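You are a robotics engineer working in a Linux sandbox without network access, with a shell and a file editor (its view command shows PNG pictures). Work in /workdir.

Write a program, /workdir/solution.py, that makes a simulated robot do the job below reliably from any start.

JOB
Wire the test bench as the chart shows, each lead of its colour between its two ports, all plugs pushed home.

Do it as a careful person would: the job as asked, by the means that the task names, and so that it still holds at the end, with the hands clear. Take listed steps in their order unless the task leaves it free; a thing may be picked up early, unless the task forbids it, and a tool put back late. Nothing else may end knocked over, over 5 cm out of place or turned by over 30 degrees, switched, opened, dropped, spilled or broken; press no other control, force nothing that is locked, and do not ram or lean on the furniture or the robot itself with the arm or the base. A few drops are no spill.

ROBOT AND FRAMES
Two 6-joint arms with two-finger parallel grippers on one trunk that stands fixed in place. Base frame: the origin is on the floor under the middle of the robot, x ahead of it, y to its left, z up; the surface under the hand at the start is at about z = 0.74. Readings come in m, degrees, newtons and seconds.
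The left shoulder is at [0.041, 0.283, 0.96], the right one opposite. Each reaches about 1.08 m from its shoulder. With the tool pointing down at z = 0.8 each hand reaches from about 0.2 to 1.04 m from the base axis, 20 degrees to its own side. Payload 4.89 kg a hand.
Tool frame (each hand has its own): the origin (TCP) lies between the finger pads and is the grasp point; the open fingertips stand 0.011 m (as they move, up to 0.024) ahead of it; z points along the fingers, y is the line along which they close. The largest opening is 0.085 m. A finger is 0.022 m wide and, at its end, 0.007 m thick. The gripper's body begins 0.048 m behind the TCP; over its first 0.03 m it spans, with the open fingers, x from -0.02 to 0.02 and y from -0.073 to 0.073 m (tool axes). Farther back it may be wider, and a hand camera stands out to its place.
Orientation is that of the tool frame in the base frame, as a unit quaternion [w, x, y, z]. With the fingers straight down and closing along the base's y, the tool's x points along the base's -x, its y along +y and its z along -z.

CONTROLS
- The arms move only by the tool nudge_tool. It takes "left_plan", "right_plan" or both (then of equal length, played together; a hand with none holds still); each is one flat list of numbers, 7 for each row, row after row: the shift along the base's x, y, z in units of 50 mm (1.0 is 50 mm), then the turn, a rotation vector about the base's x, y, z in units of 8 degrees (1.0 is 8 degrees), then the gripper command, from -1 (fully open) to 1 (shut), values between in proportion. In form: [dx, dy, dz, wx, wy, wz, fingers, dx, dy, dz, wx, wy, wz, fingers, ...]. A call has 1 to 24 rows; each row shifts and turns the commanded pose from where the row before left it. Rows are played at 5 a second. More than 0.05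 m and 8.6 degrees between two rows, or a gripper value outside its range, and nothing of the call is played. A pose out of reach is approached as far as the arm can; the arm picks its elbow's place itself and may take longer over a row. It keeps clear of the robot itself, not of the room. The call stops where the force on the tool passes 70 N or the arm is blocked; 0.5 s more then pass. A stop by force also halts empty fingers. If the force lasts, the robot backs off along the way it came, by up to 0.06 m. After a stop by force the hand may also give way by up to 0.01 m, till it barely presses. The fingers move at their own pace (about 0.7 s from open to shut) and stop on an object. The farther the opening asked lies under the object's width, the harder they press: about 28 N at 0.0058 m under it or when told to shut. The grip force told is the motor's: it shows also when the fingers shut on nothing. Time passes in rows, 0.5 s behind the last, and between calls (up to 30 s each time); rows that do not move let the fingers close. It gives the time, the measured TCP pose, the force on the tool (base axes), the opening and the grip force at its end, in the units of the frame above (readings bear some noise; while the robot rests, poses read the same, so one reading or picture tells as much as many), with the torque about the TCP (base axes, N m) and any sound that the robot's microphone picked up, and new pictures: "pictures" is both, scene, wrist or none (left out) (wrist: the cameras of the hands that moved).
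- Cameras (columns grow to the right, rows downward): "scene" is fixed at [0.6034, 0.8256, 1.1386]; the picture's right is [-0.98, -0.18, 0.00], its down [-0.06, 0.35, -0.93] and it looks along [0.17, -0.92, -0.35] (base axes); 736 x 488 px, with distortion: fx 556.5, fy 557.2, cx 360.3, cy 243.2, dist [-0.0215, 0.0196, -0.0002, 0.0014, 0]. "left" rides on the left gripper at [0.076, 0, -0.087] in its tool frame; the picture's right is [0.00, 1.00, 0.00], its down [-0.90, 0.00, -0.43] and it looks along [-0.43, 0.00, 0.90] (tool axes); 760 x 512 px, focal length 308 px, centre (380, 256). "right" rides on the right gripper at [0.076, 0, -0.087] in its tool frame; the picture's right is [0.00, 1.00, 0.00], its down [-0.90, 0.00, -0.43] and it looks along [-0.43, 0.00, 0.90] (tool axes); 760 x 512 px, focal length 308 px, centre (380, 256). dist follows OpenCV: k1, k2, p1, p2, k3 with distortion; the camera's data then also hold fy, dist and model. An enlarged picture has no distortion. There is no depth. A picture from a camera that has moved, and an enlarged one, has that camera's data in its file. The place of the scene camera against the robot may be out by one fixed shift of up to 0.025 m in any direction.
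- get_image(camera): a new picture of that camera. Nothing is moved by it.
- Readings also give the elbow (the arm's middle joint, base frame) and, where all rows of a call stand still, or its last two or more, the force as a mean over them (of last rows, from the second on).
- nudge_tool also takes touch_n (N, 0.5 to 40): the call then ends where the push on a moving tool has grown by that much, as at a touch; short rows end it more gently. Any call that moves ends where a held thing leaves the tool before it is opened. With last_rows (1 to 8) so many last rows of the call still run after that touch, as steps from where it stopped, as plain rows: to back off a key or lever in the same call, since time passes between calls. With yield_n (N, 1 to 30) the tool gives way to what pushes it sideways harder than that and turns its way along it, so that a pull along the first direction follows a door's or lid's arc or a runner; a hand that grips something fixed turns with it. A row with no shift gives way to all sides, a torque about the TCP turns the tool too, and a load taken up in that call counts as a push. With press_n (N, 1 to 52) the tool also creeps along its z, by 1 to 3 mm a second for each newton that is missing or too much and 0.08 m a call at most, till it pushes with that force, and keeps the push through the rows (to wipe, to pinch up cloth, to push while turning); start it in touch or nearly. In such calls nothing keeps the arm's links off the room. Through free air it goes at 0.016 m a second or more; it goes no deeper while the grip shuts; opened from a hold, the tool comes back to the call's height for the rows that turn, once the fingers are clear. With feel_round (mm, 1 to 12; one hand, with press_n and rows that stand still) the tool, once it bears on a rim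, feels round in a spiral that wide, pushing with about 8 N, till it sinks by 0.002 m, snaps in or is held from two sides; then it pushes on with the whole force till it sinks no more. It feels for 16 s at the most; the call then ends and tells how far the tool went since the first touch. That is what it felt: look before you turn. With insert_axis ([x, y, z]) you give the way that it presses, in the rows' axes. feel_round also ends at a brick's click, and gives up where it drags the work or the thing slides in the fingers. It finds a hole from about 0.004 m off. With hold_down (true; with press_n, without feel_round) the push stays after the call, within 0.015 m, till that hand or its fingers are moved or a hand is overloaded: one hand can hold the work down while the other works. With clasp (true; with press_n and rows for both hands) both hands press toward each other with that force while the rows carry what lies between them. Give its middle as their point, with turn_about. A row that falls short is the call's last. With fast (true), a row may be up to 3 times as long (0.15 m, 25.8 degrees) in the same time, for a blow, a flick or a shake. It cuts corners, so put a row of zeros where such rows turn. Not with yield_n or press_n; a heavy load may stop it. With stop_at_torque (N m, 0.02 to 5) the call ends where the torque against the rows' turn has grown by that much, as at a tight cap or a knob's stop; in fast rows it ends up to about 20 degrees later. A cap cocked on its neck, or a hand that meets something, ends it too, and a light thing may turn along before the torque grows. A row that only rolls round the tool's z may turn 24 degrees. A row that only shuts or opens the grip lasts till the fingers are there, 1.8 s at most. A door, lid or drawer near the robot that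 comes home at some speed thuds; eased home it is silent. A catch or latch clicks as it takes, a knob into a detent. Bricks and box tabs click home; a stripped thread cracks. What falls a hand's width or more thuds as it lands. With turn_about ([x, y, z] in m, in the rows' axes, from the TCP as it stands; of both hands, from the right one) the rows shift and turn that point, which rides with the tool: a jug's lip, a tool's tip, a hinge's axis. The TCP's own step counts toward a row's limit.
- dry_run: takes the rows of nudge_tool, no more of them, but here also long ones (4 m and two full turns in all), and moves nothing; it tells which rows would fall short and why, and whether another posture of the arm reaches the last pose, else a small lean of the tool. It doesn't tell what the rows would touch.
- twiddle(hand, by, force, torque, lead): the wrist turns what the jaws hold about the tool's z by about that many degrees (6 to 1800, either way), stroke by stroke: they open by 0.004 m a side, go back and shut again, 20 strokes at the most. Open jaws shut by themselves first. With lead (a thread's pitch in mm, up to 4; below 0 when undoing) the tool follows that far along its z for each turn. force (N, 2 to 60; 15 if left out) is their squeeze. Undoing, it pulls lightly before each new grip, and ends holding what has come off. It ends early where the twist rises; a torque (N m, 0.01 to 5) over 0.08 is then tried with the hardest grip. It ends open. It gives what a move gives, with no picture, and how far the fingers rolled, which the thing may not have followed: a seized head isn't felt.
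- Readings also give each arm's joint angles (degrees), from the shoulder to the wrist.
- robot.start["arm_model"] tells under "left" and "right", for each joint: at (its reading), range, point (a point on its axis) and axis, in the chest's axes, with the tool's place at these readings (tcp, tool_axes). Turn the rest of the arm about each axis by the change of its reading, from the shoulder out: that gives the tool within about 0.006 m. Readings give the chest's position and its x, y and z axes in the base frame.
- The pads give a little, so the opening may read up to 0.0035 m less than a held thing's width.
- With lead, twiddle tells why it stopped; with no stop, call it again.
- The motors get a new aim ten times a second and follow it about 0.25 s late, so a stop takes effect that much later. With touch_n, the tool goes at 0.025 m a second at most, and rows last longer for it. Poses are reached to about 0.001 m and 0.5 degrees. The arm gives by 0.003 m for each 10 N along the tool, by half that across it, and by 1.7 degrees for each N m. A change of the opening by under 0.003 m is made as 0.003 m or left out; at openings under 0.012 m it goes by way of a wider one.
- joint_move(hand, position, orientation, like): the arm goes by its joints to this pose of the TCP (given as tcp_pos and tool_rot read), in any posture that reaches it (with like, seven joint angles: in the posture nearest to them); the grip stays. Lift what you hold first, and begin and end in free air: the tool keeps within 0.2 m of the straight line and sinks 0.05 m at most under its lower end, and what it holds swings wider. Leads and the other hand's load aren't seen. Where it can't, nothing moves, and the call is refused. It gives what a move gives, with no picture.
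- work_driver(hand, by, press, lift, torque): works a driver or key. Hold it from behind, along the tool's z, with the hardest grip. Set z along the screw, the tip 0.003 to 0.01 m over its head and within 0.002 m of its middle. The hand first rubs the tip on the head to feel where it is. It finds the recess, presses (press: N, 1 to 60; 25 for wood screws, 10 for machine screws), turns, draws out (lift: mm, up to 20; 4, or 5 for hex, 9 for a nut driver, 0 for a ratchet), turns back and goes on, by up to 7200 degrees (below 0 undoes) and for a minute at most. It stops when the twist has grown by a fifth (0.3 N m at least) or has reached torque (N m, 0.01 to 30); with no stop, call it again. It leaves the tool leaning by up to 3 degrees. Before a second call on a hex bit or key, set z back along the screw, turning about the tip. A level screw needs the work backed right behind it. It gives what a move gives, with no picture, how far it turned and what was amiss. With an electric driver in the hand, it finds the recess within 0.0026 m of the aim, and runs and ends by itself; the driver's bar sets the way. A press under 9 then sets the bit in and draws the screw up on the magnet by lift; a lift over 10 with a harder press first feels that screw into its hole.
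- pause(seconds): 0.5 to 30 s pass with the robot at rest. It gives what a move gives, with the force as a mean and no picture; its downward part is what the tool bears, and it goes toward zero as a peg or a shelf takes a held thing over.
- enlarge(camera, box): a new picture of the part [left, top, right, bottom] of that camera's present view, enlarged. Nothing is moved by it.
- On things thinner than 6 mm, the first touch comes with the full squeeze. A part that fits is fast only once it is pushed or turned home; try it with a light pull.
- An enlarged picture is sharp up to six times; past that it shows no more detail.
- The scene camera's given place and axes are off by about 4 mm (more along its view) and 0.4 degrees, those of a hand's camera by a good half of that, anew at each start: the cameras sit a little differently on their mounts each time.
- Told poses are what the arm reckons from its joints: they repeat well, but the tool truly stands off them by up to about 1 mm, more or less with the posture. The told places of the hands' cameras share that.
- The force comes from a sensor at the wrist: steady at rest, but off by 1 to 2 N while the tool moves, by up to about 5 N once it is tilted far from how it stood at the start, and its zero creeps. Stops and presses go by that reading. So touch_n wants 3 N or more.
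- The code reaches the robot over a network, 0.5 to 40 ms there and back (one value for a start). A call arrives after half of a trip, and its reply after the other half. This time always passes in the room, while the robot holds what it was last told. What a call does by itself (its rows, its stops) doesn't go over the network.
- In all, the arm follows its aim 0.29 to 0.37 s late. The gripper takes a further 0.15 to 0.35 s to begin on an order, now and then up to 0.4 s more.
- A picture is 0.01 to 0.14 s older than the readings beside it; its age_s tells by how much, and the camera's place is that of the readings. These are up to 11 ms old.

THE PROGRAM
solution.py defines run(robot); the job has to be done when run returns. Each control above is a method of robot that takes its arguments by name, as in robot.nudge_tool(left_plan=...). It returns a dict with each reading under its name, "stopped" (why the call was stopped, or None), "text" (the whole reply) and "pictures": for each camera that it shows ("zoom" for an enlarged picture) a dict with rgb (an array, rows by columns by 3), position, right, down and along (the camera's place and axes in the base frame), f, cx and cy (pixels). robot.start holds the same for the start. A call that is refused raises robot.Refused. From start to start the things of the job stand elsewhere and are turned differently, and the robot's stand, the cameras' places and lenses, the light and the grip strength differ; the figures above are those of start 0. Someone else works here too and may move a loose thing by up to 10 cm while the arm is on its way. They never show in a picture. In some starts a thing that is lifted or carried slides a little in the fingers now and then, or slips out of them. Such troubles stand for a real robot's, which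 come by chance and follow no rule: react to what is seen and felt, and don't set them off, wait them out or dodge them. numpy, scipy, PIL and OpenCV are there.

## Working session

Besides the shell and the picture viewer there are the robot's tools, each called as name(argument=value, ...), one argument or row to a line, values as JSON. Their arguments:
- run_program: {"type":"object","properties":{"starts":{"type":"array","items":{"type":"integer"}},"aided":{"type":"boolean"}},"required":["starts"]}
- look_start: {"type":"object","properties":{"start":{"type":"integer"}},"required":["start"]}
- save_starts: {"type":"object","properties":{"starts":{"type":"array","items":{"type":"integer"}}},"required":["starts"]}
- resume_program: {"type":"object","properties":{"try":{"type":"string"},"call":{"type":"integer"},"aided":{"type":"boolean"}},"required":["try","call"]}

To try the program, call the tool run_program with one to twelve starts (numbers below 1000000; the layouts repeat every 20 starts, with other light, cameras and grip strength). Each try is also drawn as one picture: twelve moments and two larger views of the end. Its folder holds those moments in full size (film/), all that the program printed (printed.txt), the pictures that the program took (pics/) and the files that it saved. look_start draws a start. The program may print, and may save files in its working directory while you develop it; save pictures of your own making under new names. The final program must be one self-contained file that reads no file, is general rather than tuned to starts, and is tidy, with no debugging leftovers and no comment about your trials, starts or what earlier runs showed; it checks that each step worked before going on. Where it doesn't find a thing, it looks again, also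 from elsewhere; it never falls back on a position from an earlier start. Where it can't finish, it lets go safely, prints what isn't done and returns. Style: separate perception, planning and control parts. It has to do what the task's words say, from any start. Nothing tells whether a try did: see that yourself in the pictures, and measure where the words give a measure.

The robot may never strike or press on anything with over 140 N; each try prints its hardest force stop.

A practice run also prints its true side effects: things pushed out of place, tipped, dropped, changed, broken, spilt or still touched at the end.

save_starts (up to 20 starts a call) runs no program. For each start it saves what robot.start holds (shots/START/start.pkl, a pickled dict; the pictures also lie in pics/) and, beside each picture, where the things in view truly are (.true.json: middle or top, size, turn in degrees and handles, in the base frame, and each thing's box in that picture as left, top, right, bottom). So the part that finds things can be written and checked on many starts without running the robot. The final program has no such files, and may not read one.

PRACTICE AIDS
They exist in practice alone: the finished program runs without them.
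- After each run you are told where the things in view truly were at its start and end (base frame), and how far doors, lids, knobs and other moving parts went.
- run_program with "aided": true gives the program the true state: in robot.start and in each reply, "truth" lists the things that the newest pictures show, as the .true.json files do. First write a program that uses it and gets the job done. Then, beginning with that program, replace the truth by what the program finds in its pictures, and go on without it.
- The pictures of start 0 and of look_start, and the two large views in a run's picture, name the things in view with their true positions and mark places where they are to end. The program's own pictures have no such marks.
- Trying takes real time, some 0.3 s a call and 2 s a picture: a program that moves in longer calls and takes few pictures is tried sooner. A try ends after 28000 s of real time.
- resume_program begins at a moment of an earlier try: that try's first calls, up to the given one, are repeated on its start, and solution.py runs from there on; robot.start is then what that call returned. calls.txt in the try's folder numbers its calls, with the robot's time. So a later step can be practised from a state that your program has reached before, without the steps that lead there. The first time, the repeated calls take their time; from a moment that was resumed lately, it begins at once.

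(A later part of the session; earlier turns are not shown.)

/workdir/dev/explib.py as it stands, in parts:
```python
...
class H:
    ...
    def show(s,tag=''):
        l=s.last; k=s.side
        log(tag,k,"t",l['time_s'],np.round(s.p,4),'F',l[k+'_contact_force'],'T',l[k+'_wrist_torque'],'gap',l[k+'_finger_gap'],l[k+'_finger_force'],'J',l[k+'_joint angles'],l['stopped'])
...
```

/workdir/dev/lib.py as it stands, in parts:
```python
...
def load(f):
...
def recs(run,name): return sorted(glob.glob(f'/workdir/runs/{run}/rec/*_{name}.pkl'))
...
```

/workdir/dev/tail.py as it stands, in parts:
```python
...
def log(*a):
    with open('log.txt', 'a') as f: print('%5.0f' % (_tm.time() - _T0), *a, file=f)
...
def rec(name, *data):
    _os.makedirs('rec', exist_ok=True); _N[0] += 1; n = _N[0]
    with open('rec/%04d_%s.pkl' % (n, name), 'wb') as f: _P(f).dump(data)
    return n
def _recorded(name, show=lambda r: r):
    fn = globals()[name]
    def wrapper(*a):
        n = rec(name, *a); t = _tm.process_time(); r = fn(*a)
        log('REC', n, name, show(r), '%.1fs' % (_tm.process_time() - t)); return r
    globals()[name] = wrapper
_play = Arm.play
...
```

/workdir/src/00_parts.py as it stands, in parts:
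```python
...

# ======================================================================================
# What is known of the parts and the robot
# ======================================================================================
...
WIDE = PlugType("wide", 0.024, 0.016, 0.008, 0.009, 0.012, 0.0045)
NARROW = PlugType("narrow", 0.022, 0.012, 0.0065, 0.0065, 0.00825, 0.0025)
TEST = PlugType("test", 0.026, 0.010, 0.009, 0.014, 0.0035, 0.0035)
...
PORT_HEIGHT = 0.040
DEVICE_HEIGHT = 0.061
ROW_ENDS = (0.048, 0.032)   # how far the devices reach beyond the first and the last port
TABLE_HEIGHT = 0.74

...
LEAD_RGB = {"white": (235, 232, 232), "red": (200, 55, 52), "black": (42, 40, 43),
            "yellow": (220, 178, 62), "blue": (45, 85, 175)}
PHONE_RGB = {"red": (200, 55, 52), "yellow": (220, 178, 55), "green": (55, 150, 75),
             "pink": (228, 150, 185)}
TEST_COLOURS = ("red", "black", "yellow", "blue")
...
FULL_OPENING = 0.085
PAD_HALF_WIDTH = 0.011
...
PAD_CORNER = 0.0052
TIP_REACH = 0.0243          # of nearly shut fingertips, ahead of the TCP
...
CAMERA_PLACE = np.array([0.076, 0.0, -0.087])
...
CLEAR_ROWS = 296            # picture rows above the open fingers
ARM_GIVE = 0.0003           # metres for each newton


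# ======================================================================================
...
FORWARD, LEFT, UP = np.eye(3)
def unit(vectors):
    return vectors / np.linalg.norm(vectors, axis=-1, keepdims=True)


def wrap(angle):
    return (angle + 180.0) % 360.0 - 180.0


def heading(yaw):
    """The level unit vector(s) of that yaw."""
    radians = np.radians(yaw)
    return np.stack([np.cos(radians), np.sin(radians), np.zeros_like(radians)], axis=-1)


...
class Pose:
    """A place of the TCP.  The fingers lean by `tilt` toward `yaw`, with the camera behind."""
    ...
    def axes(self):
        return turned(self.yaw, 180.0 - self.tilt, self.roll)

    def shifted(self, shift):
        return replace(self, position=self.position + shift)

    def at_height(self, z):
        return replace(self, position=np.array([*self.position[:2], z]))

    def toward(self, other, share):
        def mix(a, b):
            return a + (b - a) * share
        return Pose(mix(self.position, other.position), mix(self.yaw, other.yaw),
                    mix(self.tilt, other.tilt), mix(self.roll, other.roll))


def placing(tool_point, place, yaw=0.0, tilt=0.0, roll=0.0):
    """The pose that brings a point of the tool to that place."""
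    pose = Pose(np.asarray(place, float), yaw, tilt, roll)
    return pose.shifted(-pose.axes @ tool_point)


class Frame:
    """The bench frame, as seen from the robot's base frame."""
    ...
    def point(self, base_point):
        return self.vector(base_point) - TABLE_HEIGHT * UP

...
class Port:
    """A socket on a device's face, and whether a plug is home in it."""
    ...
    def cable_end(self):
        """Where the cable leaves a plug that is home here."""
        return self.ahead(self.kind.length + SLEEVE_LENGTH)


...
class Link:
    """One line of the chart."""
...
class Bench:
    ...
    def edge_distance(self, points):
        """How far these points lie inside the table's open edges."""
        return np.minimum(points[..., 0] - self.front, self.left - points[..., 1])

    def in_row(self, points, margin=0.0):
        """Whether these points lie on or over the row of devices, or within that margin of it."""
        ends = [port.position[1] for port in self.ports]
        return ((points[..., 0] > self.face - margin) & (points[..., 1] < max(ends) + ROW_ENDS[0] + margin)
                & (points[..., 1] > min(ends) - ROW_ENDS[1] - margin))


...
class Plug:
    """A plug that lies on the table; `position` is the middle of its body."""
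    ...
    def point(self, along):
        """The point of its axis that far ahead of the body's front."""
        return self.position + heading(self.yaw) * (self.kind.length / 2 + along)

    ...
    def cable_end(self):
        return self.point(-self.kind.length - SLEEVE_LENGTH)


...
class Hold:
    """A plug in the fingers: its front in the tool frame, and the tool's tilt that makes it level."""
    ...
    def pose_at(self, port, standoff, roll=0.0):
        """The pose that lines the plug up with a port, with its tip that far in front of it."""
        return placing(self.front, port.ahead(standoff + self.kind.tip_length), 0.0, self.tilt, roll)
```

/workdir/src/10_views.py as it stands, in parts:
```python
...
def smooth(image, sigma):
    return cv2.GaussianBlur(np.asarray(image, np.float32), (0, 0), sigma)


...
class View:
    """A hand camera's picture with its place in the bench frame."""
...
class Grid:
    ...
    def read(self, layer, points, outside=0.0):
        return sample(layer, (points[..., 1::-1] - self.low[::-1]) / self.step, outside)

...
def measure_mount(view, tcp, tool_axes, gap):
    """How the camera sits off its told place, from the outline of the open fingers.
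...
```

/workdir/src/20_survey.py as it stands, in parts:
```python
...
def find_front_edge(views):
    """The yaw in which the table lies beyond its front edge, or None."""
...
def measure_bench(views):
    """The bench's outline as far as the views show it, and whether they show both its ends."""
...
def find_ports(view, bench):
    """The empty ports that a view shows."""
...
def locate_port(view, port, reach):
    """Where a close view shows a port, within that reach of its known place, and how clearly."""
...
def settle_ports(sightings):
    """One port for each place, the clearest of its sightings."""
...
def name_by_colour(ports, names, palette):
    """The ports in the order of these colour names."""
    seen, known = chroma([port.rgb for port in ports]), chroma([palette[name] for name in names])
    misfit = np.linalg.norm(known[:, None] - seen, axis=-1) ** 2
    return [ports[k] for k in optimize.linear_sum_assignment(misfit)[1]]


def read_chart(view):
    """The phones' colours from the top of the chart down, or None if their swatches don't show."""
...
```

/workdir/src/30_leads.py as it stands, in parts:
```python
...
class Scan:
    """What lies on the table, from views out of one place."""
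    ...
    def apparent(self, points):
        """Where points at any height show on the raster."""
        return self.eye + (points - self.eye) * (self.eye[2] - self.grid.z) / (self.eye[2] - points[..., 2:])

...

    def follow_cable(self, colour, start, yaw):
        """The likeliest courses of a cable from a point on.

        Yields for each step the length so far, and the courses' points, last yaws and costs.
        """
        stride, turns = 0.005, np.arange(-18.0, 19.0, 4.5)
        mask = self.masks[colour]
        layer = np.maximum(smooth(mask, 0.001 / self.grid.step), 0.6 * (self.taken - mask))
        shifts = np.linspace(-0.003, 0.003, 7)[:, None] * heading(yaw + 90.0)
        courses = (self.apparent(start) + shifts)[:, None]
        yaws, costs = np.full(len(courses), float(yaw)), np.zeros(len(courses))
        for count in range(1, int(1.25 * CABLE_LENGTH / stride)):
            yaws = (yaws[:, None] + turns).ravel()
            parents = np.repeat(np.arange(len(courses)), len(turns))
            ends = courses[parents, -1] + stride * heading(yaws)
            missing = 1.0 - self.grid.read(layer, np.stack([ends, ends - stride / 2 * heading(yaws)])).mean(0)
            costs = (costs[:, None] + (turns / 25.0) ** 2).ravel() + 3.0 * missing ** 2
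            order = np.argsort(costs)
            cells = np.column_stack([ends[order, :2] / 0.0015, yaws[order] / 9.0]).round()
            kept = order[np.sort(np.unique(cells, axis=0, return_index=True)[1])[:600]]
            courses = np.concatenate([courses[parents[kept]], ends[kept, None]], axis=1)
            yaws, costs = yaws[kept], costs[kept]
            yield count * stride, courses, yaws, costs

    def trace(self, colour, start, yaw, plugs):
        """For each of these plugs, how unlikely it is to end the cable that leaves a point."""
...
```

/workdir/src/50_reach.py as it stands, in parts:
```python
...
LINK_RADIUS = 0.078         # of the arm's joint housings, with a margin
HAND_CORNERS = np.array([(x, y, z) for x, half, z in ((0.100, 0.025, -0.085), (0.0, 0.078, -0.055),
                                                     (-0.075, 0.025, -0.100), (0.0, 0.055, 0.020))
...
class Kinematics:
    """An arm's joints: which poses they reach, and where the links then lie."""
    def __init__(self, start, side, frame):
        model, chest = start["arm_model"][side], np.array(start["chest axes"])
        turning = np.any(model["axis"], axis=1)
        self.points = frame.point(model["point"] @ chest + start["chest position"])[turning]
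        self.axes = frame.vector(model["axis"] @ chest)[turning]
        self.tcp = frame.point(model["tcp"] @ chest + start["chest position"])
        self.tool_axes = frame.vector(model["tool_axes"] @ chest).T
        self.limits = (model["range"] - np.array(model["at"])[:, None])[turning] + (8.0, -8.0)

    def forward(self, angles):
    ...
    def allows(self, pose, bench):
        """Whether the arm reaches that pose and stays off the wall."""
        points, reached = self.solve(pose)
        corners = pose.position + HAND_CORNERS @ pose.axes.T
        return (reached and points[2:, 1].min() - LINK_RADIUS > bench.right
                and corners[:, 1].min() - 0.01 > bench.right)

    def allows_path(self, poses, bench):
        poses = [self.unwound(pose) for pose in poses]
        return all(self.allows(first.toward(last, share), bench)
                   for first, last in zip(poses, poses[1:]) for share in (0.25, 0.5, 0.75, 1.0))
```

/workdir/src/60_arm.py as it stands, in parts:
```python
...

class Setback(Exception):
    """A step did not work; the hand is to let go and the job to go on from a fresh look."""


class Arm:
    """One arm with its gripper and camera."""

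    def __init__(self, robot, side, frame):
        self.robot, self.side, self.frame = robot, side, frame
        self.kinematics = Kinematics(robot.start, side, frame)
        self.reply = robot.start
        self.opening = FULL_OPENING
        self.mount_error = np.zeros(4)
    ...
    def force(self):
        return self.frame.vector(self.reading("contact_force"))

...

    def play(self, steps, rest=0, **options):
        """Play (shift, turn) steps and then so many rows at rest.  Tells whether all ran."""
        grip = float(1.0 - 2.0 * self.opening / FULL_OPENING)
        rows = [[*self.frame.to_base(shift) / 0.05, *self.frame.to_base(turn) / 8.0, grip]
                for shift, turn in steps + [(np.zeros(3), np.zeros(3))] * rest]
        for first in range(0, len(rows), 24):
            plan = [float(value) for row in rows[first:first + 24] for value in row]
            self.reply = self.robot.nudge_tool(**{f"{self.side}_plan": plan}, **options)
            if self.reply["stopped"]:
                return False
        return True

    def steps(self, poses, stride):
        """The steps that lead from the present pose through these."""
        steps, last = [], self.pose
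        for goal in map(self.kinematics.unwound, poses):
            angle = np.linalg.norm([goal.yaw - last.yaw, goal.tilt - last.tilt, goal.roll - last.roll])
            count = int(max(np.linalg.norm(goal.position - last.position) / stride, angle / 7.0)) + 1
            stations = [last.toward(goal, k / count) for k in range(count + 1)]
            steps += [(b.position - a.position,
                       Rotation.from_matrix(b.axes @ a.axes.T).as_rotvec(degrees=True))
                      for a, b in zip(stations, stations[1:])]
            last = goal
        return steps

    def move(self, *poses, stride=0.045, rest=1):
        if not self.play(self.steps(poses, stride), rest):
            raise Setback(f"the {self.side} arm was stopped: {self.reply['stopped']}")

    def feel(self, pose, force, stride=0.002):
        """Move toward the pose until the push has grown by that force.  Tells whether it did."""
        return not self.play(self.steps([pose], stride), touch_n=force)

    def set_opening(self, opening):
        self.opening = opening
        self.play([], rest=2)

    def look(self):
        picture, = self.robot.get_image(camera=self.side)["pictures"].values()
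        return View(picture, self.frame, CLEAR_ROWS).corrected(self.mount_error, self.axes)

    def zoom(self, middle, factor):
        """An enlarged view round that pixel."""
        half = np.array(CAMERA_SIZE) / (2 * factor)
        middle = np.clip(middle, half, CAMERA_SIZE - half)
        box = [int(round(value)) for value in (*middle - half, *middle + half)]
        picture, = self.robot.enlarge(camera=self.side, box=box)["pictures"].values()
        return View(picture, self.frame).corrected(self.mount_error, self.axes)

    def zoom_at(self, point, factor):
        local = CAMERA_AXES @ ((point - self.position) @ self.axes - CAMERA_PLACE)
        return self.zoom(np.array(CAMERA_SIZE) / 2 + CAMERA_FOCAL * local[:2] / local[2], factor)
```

```bash
cd /workdir && cat > src/55_plan.py <<'E'
# ======================================================================================
# Planning: which plug goes where, and how
# ======================================================================================

GRASP_TILT = 20.0           # leaves plug and port in the camera's view between the fingers
GRASP_SETBACK = 0.0187      # of the fingertips' lowest point behind a plug's front
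GRASP_PLAY = 0.008          # of the opening over a plug's width
TRAVEL_HEIGHT = 0.13
HANG_HEIGHT = 0.40          # at which a lead hangs clear of everything
FAR_STANDOFF = 0.075        # at which the camera sees a held plug against the table
NEAR_STANDOFF = 0.020
LANDING_RADIUS = 0.29       # of a free plug round the port that holds its lead's other end


def fingertip_pose(point, yaw, tilt=GRASP_TILT):
    """The pose that sets the lowest point of the fingertips on the table at that point."""
    down = np.array([np.sin(np.radians(tilt)), 0.0, np.cos(np.radians(tilt))])
    lowest = np.array([PAD_HALF_WIDTH, 0.0, TIP_REACH]) + PAD_CORNER * (down - (1.0, 0.0, 1.0))
    return placing(lowest, [*point[:2], 0.0], yaw, tilt)


def grasp_pose(plug):
    return fingertip_pose(plug.point(-GRASP_SETBACK), plug.yaw)


def close_look_pose(plug):
    """Over a plug, with the camera looking steeply at it."""
    return grasp_pose(plug).shifted(0.10 * UP + 0.04 * heading(plug.yaw))


def hold_of(plug, grasp):
    """How a plug sits in fingers that shut on it with their tips on the table."""
    front = (plug.point(0.0) - grasp.position) @ grasp.axes
    return Hold(plug.colour, plug.kind, front * (1.0, 0.0, 1.0), grasp.tilt)


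def usual_hold(kind):
    plug = Plug("", kind, kind.height / 2 * UP, 0.0, 0.0)
    return hold_of(plug, grasp_pose(plug))


def hand_points(opening):
    """Points on the gripper and its camera, in the tool frame."""
    rises = np.array([0.0, 0.012, 0.025, 0.037, 0.039, 0.047, 0.055, 0.063, 0.072, 0.09])
    widths = opening / 2 + np.interp(rises, [0.0, 0.037, 0.039, 0.09], [0.0075, 0.010, 0.023, 0.054])
    depths = np.interp(rises, [0.037, 0.06], [PAD_HALF_WIDTH, 0.02])
    fingers = [(x * depth, y * width, TIP_REACH - rise) for rise, width, depth in zip(rises, widths, depths)
               for x in (-1, 0, 1) for y in (-1, -0.6, 0.6, 1)]
    return np.array(fingers + list(itertools.product((0.06, 0.08, 0.098), (-0.02, 0.0, 0.02), [-0.058])))


@dataclass
class Plan:
    """One plug's way into its port.  A lead's first plug also says where the other is to land."""
    arm: object
    plug: Plug
    link: Link
    port: Port
    roll: float
    cost: float
    carry: list
    landing: np.ndarray = None


class Planner:
    """Chooses arms, grasps and paths on the surveyed bench."""

    def __init__(self, bench, arms):
        self.bench, self.arms = bench, arms

    def viewpoint(self, eye, tilt, slack, preferred):
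        """The arm and pose that bring a camera to that place, or within `slack` of it along y."""
        options = []
        for arm in self.arms:
            for shift in sorted(np.linspace(-slack, slack, 13), key=abs):
                pose = placing(CAMERA_PLACE, eye + shift * LEFT, 0.0, tilt)
                if arm.kinematics.allows(pose, self.bench):
                    options.append((abs(shift) + slack / 2 * (arm is not preferred), arm, pose))
                    break
        if not options:
            raise Setback("no arm reaches a place to look from")
        return min(options, key=lambda option: option[0])[1:]

    def route(self, arm, start, goal):
        """The poses that lead from one pose to another over everything on the table."""
        first, last = (pose.at_height(max(pose.position[2], TRAVEL_HEIGHT)) for pose in (start, goal))
        for spare in (0.0, 0.25, 0.33, 0.42):
            inner = [replace(pose, position=np.array([min(pose.position[0], self.bench.face - spare / 2),
                                                      max(pose.position[1], self.bench.right + spare),
                                                      pose.position[2]])) for pose in (first, last)]
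            route = [first, *inner, last] if spare else [first, last]
            if arm.kinematics.allows_path(route, self.bench):
                return route + [goal]
        return [first, last, goal]

    def hand_is_clear(self, pose, opening):
        """Whether the hand can come down to that pose past the devices and the plugs in them."""
        points = pose.position + hand_points(opening) @ pose.axes.T
        places = np.array([port.position[1] for port in self.bench.ports])
        tops = np.array([PHONE_HEIGHT if port.kind is NARROW else DEVICE_HEIGHT for port in self.bench.ports])
        near = np.abs(points[:, 1:2] - places) < np.abs(points[:, 1:2] - places).min(1, keepdims=True) + 0.025
        blocked = self.bench.in_row(points, 0.005) & (points[:, 2] < (near * tops).max(1) + 0.003)
        for port in self.bench.ports:
            blocked |= (port.filled & (points[:, 0] > port.cable_end[0] - 0.012) & (points[:, 2] < PORT_HEIGHT + 0.008)
                        & (np.abs(points[:, 1] - port.position[1]) < port.kind.width / 2 + 0.005))
        return not blocked.any()

    def has_room(self, plug):
        return (self.hand_is_clear(grasp_pose(plug), plug.kind.width + GRASP_PLAY)
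                and self.bench.edge_distance(plug.point(-GRASP_SETBACK)) > 0.002)

    def can_grasp(self, arm, plug):
        return all(arm.kinematics.allows(pose, self.bench) for pose in (grasp_pose(plug), close_look_pose(plug)))

    def roll_for(self, arm, port):
        """The least roll about a round pin with which an arm serves a port, or None if it cannot."""
        hold = usual_hold(port.kind)
        for roll in (0.0, -12.0, -20.0, -27.0, -34.0) if port.kind is TEST else (0.0,):
            if all(arm.kinematics.allows(hold.pose_at(port, standoff, roll), self.bench)
                   for standoff in (FAR_STANDOFF, -port.kind.tip_length - 0.004)):
                return roll
        return None

    def hang_pose(self, arm, point, yaw):
        """A pose over that point, or as near it as the arm reaches, in which a lead hangs clear."""
        shoulder = arm.kinematics.points[0]
        for share in np.arange(0.0, 0.31, 0.05):
            pose = Pose(point + share * unit(shoulder - point), yaw, GRASP_TILT).at_height(HANG_HEIGHT)
            if arm.kinematics.allows(pose, self.bench):
                return pose, share
        return None, 1.0

    def laying(self, arm, plug, landing, goal):
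        """The poses that lift a lead clear by a plug and lay it out from `landing` toward `goal`."""
        way = unit((goal.position - landing) * (1.0, 1.0, 0.0))
        yaw = float(np.degrees(np.arctan2(way[1], way[0])))
        middle = plug.position - 0.12 * heading(plug.yaw)
        middle[0] = np.clip(middle[0], self.bench.front + 0.06, self.bench.front + 0.16)
        middle[1] = max(middle[1], self.bench.right + 0.33)
        top, _ = self.hang_pose(arm, middle, plug.yaw)
        hang, shortfall = self.hang_pose(arm, landing + 0.06 * way, yaw)
        if top is None or shortfall > 0.06:
            return None
        descent = [Pose(landing + along * way, yaw + (1.0 - share) * wrap(goal.yaw - yaw), GRASP_TILT,
                        (1.0 - share) * goal.roll).at_height(height)
                   for along, height, share in ((0.09, 0.30, 1.0), (0.155, 0.19, 1.0), (0.215, 0.11, 0.6))]
        carry = [grasp_pose(plug).shifted(0.07 * UP), top, hang, *descent, goal]
        return carry if arm.kinematics.allows_path(carry, self.bench) else None

    def landings(self, scan, link, port):
        """Places for the free end of a lead whose other end is in `port`, best first, with costs."""
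        other = link.other(port)
        side = np.sign(other.position[1] - port.position[1])
        clutter = smooth(scan.taken, 0.02 / scan.grid.step)
        options = []
        for yaw in side * np.arange(96.0, 132.0, 5.0):
            place = port.cable_end * (1.0, 1.0, 0.0) + LANDING_RADIUS * heading(yaw)
            free_plug = Plug(link.colour, other.kind, place, yaw, 0.0)
            overhang = 0.045 - self.bench.edge_distance(place + 0.055 * heading(yaw))
            if overhang < 0.03 and any(self.can_grasp(arm, free_plug) and self.roll_for(arm, other) is not None
                                       for arm in self.arms):
                options.append((4.0 * float(scan.grid.read(clutter, place, 0.05)) + 15.0 * max(overhang, 0.0)
                                + 0.004 * abs(abs(yaw) - 120.0), place))
        return sorted(options, key=lambda option: option[0])

    def first_plugs(self, scan, links):
        """Plans for starting a lead, best first: leads near the devices go before they get covered."""
        options = []
        for link, port in ((link, port) for link in links for port in link.ports):
            plugs = [plug for plug in scan.plugs
                     if (plug.colour, plug.kind) == (link.colour, port.kind) and self.has_room(plug)]
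            low, high = sorted(port.position[1] for port in link.ports)
            covered = [plug for plug in scan.plugs if plug.position[0] > self.bench.face - 0.16
                       and low - 0.04 < plug.position[1] < high + 0.04]
            for (cost, landing), plug in itertools.product(self.landings(scan, link, port)[:3], plugs):
                cost += (3.0 * (self.bench.face - plug.position[0]) + 10.0 * scan.crowding(plug)
                         + 0.1 * sum(other is not plug for other in covered) + 0.5 * (1.0 - plug.score))
                options.append((cost, plug, link, port, landing))
        for cost, plug, link, port, landing in sorted(options, key=lambda option: option[0]):
            for arm in self.arms:
                roll = self.roll_for(arm, port)
                if roll is not None and self.can_grasp(arm, plug):
                    carry = self.laying(arm, plug, landing, usual_hold(port.kind).pose_at(port, FAR_STANDOFF, roll))
                    if carry:
                        yield Plan(arm, plug, link, port, roll, cost, carry, landing)

    def second_plug(self, scan, plug, link):
        """The plan for finishing a lead with this plug, or None."""
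        port, = link.open_ports
        for arm in self.arms if self.has_room(plug) else ():
            roll = self.roll_for(arm, port)
            if roll is not None and self.can_grasp(arm, plug):
                goal = usual_hold(port.kind).pose_at(port, FAR_STANDOFF, roll)
                carry = [grasp_pose(plug).shifted(0.06 * UP), goal.shifted(0.025 * UP), goal]
                if arm.kinematics.allows_path(carry, self.bench):
                    return Plan(arm, plug, link, port, roll, 10.0 * scan.crowding(plug), carry)
        return None


E
cat > src/70_job.py <<'E'
# ======================================================================================
# Control: the job
# ======================================================================================

class Job:
    """Surveys the bench and wires it."""

    def __init__(self, robot):
        pictures = [robot.start["pictures"][side] for side in ("left", "right")]
        self.frame = Frame(find_front_edge([View(picture, Frame(0.0), CLEAR_ROWS) for picture in pictures]))
        self.views = [View(picture, self.frame, CLEAR_ROWS) for picture in pictures]
        self.bench, _ = measure_bench(self.views)
        self.arms = [Arm(robot, side, self.frame) for side in ("left", "right")]
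        self.planner = Planner(self.bench, self.arms)
        self.arm, self.links = None, []

    # ---- getting about

    def go(self, goal):
        self.arm.move(*self.planner.route(self.arm, self.arm.pose, goal))

    def park(self, arm):
        place = PARKING_PLACE * (1.0, 1.0 if arm.side == "left" else -1.0, 1.0)
        arm.move(*self.planner.route(arm, arm.pose, Pose(self.frame.point(place), -self.frame.yaw)))

    def use(self, arm):
        """Go on with this arm; the other one gets out of its way."""
        if arm is not self.arm:
            self.park(next(other for other in self.arms if other is not arm))
            self.arm = arm
            if not arm.mount_error.any():
                self.calibrate()

    def calibrate(self):
        """Measure how the camera sits, with the open fingers against the bare table."""
        arm, bench = self.arm, self.bench
        own = np.clip(arm.position[1], bench.right + 0.3, bench.left - 0.15)
        fits = []
        for shift in (0.0, 0.06, -0.06):
            self.go(placing(CAMERA_PLACE, [bench.front - 0.02, own + shift, 0.21]))
            fits.append(measure_mount(arm.zoom((380, 345), 2.5), arm.position, arm.axes, arm.gap))
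            if fits[-1][1] > 0.75:
                break
        arm.mount_error = max(fits, key=lambda fit: fit[1])[0]

    def look_from(self, eye, tilt, slack):
        arm, pose = self.planner.viewpoint(np.array(eye), tilt, slack, self.arm)
        self.use(arm)
        arm.opening = FULL_OPENING
        self.go(pose)
        return arm

    def overlook(self, y):
        return self.look_from([self.bench.front + 0.02, y, 0.40], 6.0, 0.18)

    def scan(self, y):
        arm, bench = self.overlook(y), self.bench
        views = [arm.zoom((column, 160), 1.9) for column in (200, 560)]
        y = views[0].eye[1]
        return Scan(views, bench, (bench.front, max(y - 0.45, bench.right)),
                    (bench.face + 0.04, min(y + 0.45, bench.left)), 0.0006)

    # ---- the survey

    def survey_table(self):
        for _ in range(3):
            for y in (self.bench.left - 0.28, self.bench.right + 0.28):
                self.views.append(self.overlook(y).look())
            self.bench, whole = measure_bench(self.views[2:])
            self.planner.bench = self.bench
            if whole and self.bench.face:
                return
        raise Setback("the ends of the table and the row of devices were not found")

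    def survey_ports(self):
        bench, sightings = self.bench, []
        for height, margin in ((0.24, 0.13), (0.20, 0.06), (0.28, 0.10)):
            for y in np.linspace(bench.left - margin, bench.right + margin, 7):
                arm = self.look_from([bench.face - 0.21, y, height], 18.0, 0.24)
                sightings += find_ports(arm.zoom_at(np.array([bench.face, y, PORT_HEIGHT]), 3.8), bench)
            bench.ports = settle_ports(sightings)
            if [sum(port.kind is kind for port in bench.ports) for kind in (WIDE, NARROW, TEST)] == [4, 4, 8]:
                bench.face = float(np.median([port.position[0] for port in bench.ports]))
                return
        raise Setback("not all sixteen ports were found")

    def survey_chart(self):
        """The phones' colours in the order of the hub's ports."""
        bench = self.bench
        for shift, height in ((0.1, 0.33), (-0.1, 0.30), (0.3, 0.33), (0.0, 0.38), (-0.25, 0.33)):
            arm = self.look_from([bench.front + 0.05, bench.middle + shift, height], 47.0, 0.2)
            for column in (380, 190, 570):
                colours = read_chart(arm.zoom((column, 190), 2.0))
                if colours:
                    return colours
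        raise Setback("the chart could not be read")

    def survey(self):
        self.survey_table()
        self.survey_ports()
        self.links = chart_links(self.bench.ports, self.survey_chart())

    # ---- one plug

    def look_closely(self, plug):
        """The plug as it lies now, from a close view."""
        self.arm.opening = plug.kind.width + GRASP_PLAY
        self.go(close_look_pose(plug))
        scan = Scan([self.arm.zoom_at(plug.position, 2.8)], self.bench,
                    plug.position - 0.05, plug.position + 0.05, 0.0003)
        for seen in scan.plugs:
            if (seen.colour, seen.kind) == (plug.colour, plug.kind) and abs(wrap(seen.yaw - plug.yaw)) < 25 \
                    and np.linalg.norm(seen.position - plug.position) < 0.012:
                return seen
        raise Setback("the plug has moved")

    def touch_down(self, pose):
        """Lower the fingertips until they just clear the table.  Returns how high it was felt."""
        arm = self.arm
        arm.move(pose.shifted(0.03 * UP), pose.shifted(0.012 * UP), stride=0.025)
        if not arm.feel(pose.shifted(-0.007 * UP), 4.0):
            raise Setback("the table was not felt")
        height = arm.position[2] - pose.position[2]
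        arm.play([((0.0007 + ARM_GIVE * max(arm.force[2], 0.0)) * UP, np.zeros(3))], rest=1)
        return height

    def grasp(self, plug):
        arm, plug = self.arm, self.look_closely(plug)
        height = self.touch_down(grasp_pose(plug))
        arm.set_opening(0.0)
        if abs(arm.gap - plug.kind.width) > 0.0014:
            raise Setback("the fingers do not hold the plug by its sides")
        return hold_of(replace(plug, position=plug.position + height * UP), arm.pose)

    def aim(self, hold, port, roll):
        """Line the tip up with the port, just in front of it."""
        arm = self.arm
        for reach in (0.006, 0.003):
            position, clearness = locate_port(arm.zoom_at(port.position, 5.0), port, reach)
            if clearness > 0.45:
                port.position = position
            arm.move(hold.pose_at(port, NEAR_STANDOFF if reach > 0.003 else 0.007, roll), stride=0.02)
        arm.move(hold.pose_at(port, 0.003, roll))

    def push(self, hold, port, roll):
        arm = self.arm
        arm.feel(hold.pose_at(port, -port.kind.tip_length - 0.011, roll), 26.0, stride=0.0012)
        return arm.heard("snap")

    def ease_off(self):
        """Take back the arm's give, so that it presses no more."""
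        for _ in range(2):
            if np.linalg.norm(self.arm.force) > 4.0:
                self.arm.play([(ARM_GIVE * self.arm.force[0] * FORWARD, np.zeros(3))], rest=1)

    def let_go(self):
        arm = self.arm
        arm.set_opening(min(arm.gap + GRASP_PLAY, FULL_OPENING))
        arm.move(arm.pose.shifted(-0.06 * arm.axes[:, 2]), stride=0.025, rest=0)

    def plug_in(self, plan):
        self.use(plan.arm)
        arm = plan.arm
        hold = self.grasp(plan.plug)
        arm.move(*plan.carry, stride=0.035)
        self.aim(hold, plan.port, plan.roll)
        plan.port.filled = self.push(hold, plan.port, plan.roll)
        self.ease_off()
        if not plan.port.filled:
            arm.move(hold.pose_at(plan.port, FAR_STANDOFF, plan.roll), stride=0.01)
            raise Setback("the plug did not go in")
        self.let_go()

    # ---- the leads

    def start_lead(self, links):
        scan = self.scan(np.mean([port.position[1] for link in self.links for port in link.ports
                                  if (link.colour == "white") == (links[0].colour == "white")]))
        plan = next(self.planner.first_plugs(scan, links), None)
        if plan is None:
            raise Setback("no plug lies free")
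        self.before, self.landing = scan.plugs, plan.landing
        self.plug_in(plan)

    def finish_lead(self, link):
        port, = link.open_ports
        home = link.other(port)
        scan = self.scan((home.position[1] + self.landing[1]) / 2)
        plugs = [plug for plug in scan.plugs if (plug.colour, plug.kind) == (link.colour, port.kind)]
        doubts = scan.trace(link.colour, home.cable_end, 180.0, plugs)
        plan = self.planner.second_plug(scan, plugs[doubts.argmin()], link) if plugs else None
        if plan is None:
            raise Setback("the lead's other plug does not lie free")
        self.plug_in(plan)

    def wire(self, links):
        for _ in range(12):
            started = [link for link in links if len(link.open_ports) == 1]
            fresh = [link for link in links if len(link.open_ports) == 2]
            try:
                if started:
                    self.finish_lead(started[0])
                elif fresh:
                    self.start_lead(fresh)
                else:
                    return
            except Setback as setback:
                print(f"trying again: {setback}")
                self.let_go()


def run(robot):
    job = Job(robot)
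    job.survey()
    job.wire([link for link in job.links if link.colour != "white"])
    job.wire([link for link in job.links if link.colour == "white"])
    job.park(job.arm)
    print(sum(not link.open_ports for link in job.links), "leads done")
E
python3 - <<'E'
p='/workdir/src/00_parts.py'; s=open(p).read()
s=s.replace("DEVICE_HEIGHT = 0.061\n","DEVICE_HEIGHT = 0.061\nPHONE_HEIGHT = 0.047\n")
s=s.replace("ARM_GIVE = 0.0003           # metres for each newton\n","ARM_GIVE = 0.0003           # metres for each newton\nPARKING_PLACE = np.array([0.40, 0.33, 1.06])    # of the idle left hand, in the base frame\n")
s=s.replace('''# ======================================================================================
# Geometry''','''class Setback(Exception):
    """A step did not work; the hand is to let go and the job to go on from a fresh look."""


# ======================================================================================
# Geometry''')
open(p,'w').write(s)
p='/workdir/src/60_arm.py'; s=open(p).read()
a=s.index('class Setback'); b=s.index('class Arm')
s=s[:a]+s[b:]
s=s.replace('''    def play(self''','''    def heard(self, sound):
        return any("heard" in line and sound in line for line in self.reply["text"].splitlines())

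    def play(self''')
s=s.replace('''            angle = np.linalg.norm([goal.yaw - last.yaw, goal.tilt - last.tilt, goal.roll - last.roll])
            count = int(max(np.linalg.norm(goal.position - last.position) / stride, angle / 7.0)) + 1
            stations = [last.toward(goal, k / count) for k in range(count + 1)]
''','''            angle = abs(goal.yaw - last.yaw) + np.hypot(goal.tilt - last.tilt, goal.roll - last.roll)
            count = int(np.ceil(max(np.linalg.norm(goal.position - last.position) / stride, angle / 7.5)))
            stations = [last.toward(goal, share) for share in np.linspace(0.0, 1.0, count + 1)]
''')
open(p,'w').write(s)
p='/workdir/src/50_reach.py'; s=open(p).read()
s=s.replace('''        self.limits = (model["range"] - np.array(model["at"])[:, None])[turning] + (8.0, -8.0)
''','''        self.limits = ((model["range"] - np.array(model["at"])[:, None])[turning]
                       + JOINT_MARGINS[:, None] * (1, -1))
''')
s=s.replace("HAND_CORNERS =","JOINT_MARGINS = np.array([8.0, 8.0, 18.0, 8.0, 8.0, 6.0])\nHAND_CORNERS =")
open(p,'w').write(s)
p='/workdir/src/20_survey.py'; s=open(p).read()
s=s.rstrip('\n')+'''


def chart_links(ports, phone_colours):
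    """The chart's lines: the hub's ports count from the left, and test sockets pair by colour."""
    hub, phones, sockets = ([port for port in ports if port.kind is kind] for kind in (WIDE, NARROW, TEST))
    links = []
    for number, (port, phone, colour) in enumerate(
            zip(hub, name_by_colour(phones, phone_colours, PHONE_RGB), phone_colours), start=1):
        port.name, phone.name = f"hub port {number}", f"the {colour} phone"
        links.append(Link("white", (port, phone)))
    sockets = name_by_colour(sockets, TEST_COLOURS * 2, LEAD_RGB)
    for number, colour in enumerate(TEST_COLOURS):
        pair = sorted(sockets[number::len(TEST_COLOURS)], key=lambda port: -port.position[1])
        pair[0].name, pair[1].name = f"the left {colour} socket", f"the right {colour} socket"
        links.append(Link(colour, tuple(pair)))
    return links
'''
open(p,'w').write(s)
p='/workdir/src/30_leads.py'; s=open(p).read()
s=s.replace('''    def follow_cable(''','''    def crowding(self, plug):
        """The share of the fingers' places beside a plug that other things take up."""
        sideways = heading(plug.yaw + 90.0)
        lean = abs((plug.position - self.eye) @ sideways) / self.eye[2] * plug.kind.height / 2
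        across = plug.kind.width / 2 + np.linspace(lean + 0.002, 0.013, 12)
        points = (plug.point(0.0) - np.linspace(0.003, 0.027, 13)[:, None, None] * heading(plug.yaw)
                  + np.concatenate([across, -across])[:, None] * sideways)
        return float(self.grid.read(self.taken, self.apparent(points)).mean())

    def follow_cable(''')
open(p,'w').write(s)
E
cat >> dev/tail.py <<'E'
_scan_init = Scan.__init__
def _scan_init2(self, *a):
    n = rec('scan' if a[-1] > 0.0004 else 'close', *a); _scan_init(self, *a)
    log('REC', n, 'scan', ' '.join('%s%s(%.3f,%.3f,%.0f|%.2f|%.2f)' % (p.colour[:3], p.kind.name[0].upper(), *p.position[:2], p.yaw, p.score, self.crowding(p)) for p in self.plugs))
Scan.__init__ = _scan_init2
_trace = Scan.trace
def _trace2(self, *a):
    r = _trace(self, *a); log('TRACE', a[0], r.round(1), [p.position[:2].round(3).tolist() for p in a[3]]); return r
Scan.trace = _trace2
for _n in ('measure_mount', 'locate_port', 'read_chart'): _recorded(_n)
def _logged(cls, name, show=lambda *a: ''):
    fn = getattr(cls, name)
    def wrapper(self, *a, **k):
        log('>>', name, show(*a))
        try: r = fn(self, *a, **k)
        except Setback as e:
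            log('!! SETBACK', name, e); raise
        if r is not None: log('<<', name, r)
        return r
    setattr(cls, name, wrapper)
_logged(Job, 'plug_in', lambda p: '%s %s %s yaw %.0f -> %s %s roll %.0f cost %.2f landing %s' % (p.arm.side, p.plug.colour, p.plug.position[:2], p.plug.yaw, p.port.name, p.port.position, p.roll, p.cost, p.landing))
for _n in ('survey', 'grasp', 'touch_down', 'aim', 'push', 'start_lead', 'finish_lead'): _logged(Job, _n)
_run = run
def run(robot):
    try: _run(robot)
    except Exception:
        log(_tb.format_exc()); print(_tb.format_exc()[-600:])
E
cat > dev/x_profile.py <<'E'
_aim = Job.aim
def _aim2(self, hold, port, roll):
    arm = self.arm
    rec('held', arm.zoom((380, 308), 5.0), hold, arm.pose)
    _aim(self, hold, port, roll)
Job.aim = _aim2
def _push(self, hold, port, roll):
    arm = self.arm; prof = []; snapped = False
    for i in range(26):
        _play(arm, [(0.0012 * FORWARD, np.zeros(3))], 0)
        tip = arm.position + arm.axes @ hold.front + port.kind.tip_length * FORWARD - port.position
        s = arm.heard('snap'); snapped |= s
        prof.append('%.1f:%.0f%s' % (tip[0] * 1e3, -arm.force[0], '*' * s))
        if i == 1: first = tip[1:] * 1e3
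        if -arm.force[0] > 27 or (snapped and not s): break
    log('PROFILE', port.kind.name, snapped, first.round(1), (tip[1:] * 1e3).round(1), ' '.join(prof))
    rec('seated', arm.zoom((380, 308), 5.0), hold, arm.pose, port, snapped)
    return snapped
Job.push = _push
E
python3 dev/build.py dev/x_profile.py && cat > dev/plan_test.py <<'E'
exec(open('/workdir/dev/lib.py').read())
import types
PY=np.array([.277,.193,.119,.083,.047,.011,-.063,-.148,-.2255,-.2664,-.3245,-.359,-.394,-.430,-.487,-.529])
def setup(s,left=None):
    d=pickle.load(open(f'/workdir/shots/{s}/start.pkl','rb'))
    V=lambda F:[View(d['pictures'][c],F,clear_rows=CLEAR_ROWS) for c in ('left','right')]
    F=Frame(find_front_edge(V(Frame(0)))); b,_=measure_bench(V(F)); b.right=b.left-1.045; b.face=b.front+.286
    cols=[PHONE_RGB['red'],PHONE_RGB['yellow']]+[(30,30,30)]*4+[PHONE_RGB['green'],PHONE_RGB['pink']]+[LEAD_RGB[c] for c in 'red black black red blue yellow yellow blue'.split()]
    b.ports=[Port({'n':NARROW,'w':WIDE,'t':TEST}[k],np.array([b.face,y+b.left-.408,.04]),np.array(c),1) for k,y,c in zip('nnwwwwnntttttttt',PY,cols)]
    arms=[types.SimpleNamespace(side=c,kinematics=Kinematics(d,c,F)) for c in ('left','right')]
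    return Planner(b,arms),chart_links(b.ports,['green','red','pink','yellow'])
if __name__=='__main__':
  for s in (0,5,17,16):
    P,links=setup(s)
    for a in P.arms: print(s,a.side,[P.roll_for(a,p) for p in P.bench.ports])
  for s in (0,14):
    P,links=setup(s); r=f'008_start{s}'
    for k,ls in ((1,links[4:]),(0,links[:4])):
        vs=load(recs(r,'scan')[k])[0]; vs=vs[1:]+vs[:1]
        sc=Scan(vs,P.bench,(P.bench.front,vs[0].eye[1]-0.4),(P.bench.face+.04,vs[0].eye[1]+0.4),0.0006)
        t=time.time()
        print([(p.colour,p.position[:2].round(2).tolist(),P.has_room(p),round(sc.crowding(p),2)) for p in sc.plugs])
        for pl in itertools.islice(P.first_plugs(sc,ls),2): print(pl.arm.side,pl.plug.position,pl.port.name,pl.roll,'%.2f'%pl.cost,pl.landing,'%.1f'%(time.time()-t))
E
python3 dev/plan_test.py
```

```text
1424 lines
0 left [0.0, 0.0, 0.0, 0.0, 0.0, 0.0, 0.0, None, None, None, None, None, None, None, None, None]
0 right [None, None, None, 0.0, 0.0, 0.0, 0.0, 0.0, 0.0, 0.0, 0.0, 0.0, 0.0, 0.0, -12.0, -20.0]
5 left [0.0, 0.0, 0.0, 0.0, 0.0, 0.0, 0.0, None, -27.0, None, None, None, None, None, None, None]
5 right [None, None, None, None, 0.0, 0.0, 0.0, 0.0, 0.0, 0.0, 0.0, 0.0, 0.0, 0.0, -12.0, -20.0]
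17 left [0.0, 0.0, 0.0, 0.0, 0.0, 0.0, None, None, None, None, None, None, None, None, None, None]
17 right [None, 0.0, 0.0, 0.0, 0.0, 0.0, 0.0, 0.0, 0.0, 0.0, 0.0, 0.0, 0.0, 0.0, -12.0, -20.0]
16 left [0.0, 0.0, 0.0, 0.0, 0.0, 0.0, 0.0, 0.0, 0.0, 0.0, 0.0, 0.0, 0.0, 0.0, -12.0, -12.0]
16 right [None, None, None, None, None, None, None, None, None, None, None, None, None, None, None, None]
[('red', [0.64, -0.5], np.True_, 0.0), ('red', [0.64, -0.17], np.True_, 0.0), ('yellow', [0.78, -0.46], np.True_, 0.0), ('yellow', [0.77, -0.13], np.True_, 0.0), ('blue', [0.85, -0.47], np.True_, 0.0), ('blue', [0.84, -0.14], np.True_, 0.0), ('white', [0.8, -0.12], np.True_, 0.0), ('white', [0.86, -0.06], False, 0.0), ('white', [0.75, 0.02], np.True_, 0.0), ('black', [0.73, -0.54], np.True_, 0.0), ('black', [0.75, -0.22], np.True_, 0.04)]
right [ 0.8505 -0.4693  0.0045] the right blue socket -20.0 0.39 [ 0.7025 -0.2944  0.    ] 1.7
right [ 0.8505 -0.4693  0.0045] the right blue socket -20.0 0.48 [ 0.7236 -0.2804  0.    ] 1.8
[('red', [0.64, -0.17], np.True_, 0.0), ('yellow', [0.78, -0.13], np.True_, 0.0), ('blue', [0.84, -0.14], np.True_, 0.0), ('white', [0.83, 0.21], np.True_, 0.26), ('white', [0.87, 0.05], False, 0.08), ('white', [0.76, 0.02], np.True_, 0.0), ('white', [0.72, 0.35], np.True_, 0.0), ('white', [0.85, 0.27], np.True_, 0.0), ('white', [0.81, -0.12], np.True_, 0.0), ('white', [0.86, -0.06], False, 0.0), ('white', [0.77, 0.37], np.True_, 0.0), ('black', [0.75, -0.21], np.True_, 0.07)]
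left [0.851  0.2708 0.004 ] hub port 1 0.0 0.53 [ 0.7045 -0.1156  0.    ] 0.9
left [0.851  0.2708 0.004 ] hub port 4 0.0 0.59 [0.7045 0.2456 0.    ] 1.0
[('red', [0.65, -0.35], np.True_, 0.0), ('red', [0.67, -0.02], np.True_, 0.0), ('yellow', [0.85, -0.18], False, 0.0), ('yellow', [0.86, -0.51], False, 0.0), ('blue', [0.8, -0.42], np.True_, 0.0), ('blue', [0.78, -0.09], np.True_, 0.0), ('white', [0.84, -0.07], np.True_, 0.0), ('white', [0.89, 0.0], False, 0.0), ('white', [0.89, 0.07], False, 0.0), ('black', [0.73, -0.11], np.True_, 0.0), ('black', [0.74, -0.44], np.True_, 0.0)]
right [ 0.8006 -0.418   0.0045] the right blue socket -20.0 0.65 [ 0.6985 -0.2464  0.    ] 1.3
right [ 0.7403 -0.4386  0.0045] the right black socket 0.0 0.68 [ 0.7419 -0.0158  0.    ] 1.3
[('red', [0.67, -0.02], np.True_, 0.0), ('yellow', [0.84, -0.18], np.True_, 0.0), ('blue', [0.78, -0.09], np.True_, 0.0), ('white', [0.77, 0.39], np.True_, 0.0), ('white', [0.66, 0.08], np.True_, 0.0), ('white', [0.86, 0.33], False, 0.25), ('white', [0.89, 0.0], False, 0.0), ('white', [0.84, -0.06], np.True_, 0.0), ('white', [0.84, 0.39], np.True_, 0.0), ('white', [0.87, 0.26], False, 0.39), ('white', [0.89, 0.06], False, 0.01), ('white', [0.87, 0.18], False, 0.0), ('black', [0.73, -0.11], np.True_, 0.0)]
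left [ 0.8388 -0.0627  0.0032] the red phone 0.0 0.53 [0.7236 0.0764 0.    ] 0.9
left [ 0.8388 -0.0627  0.0032] the yellow phone 0.0 0.54 [ 0.7236 -0.0076  0.    ] 0.9
```

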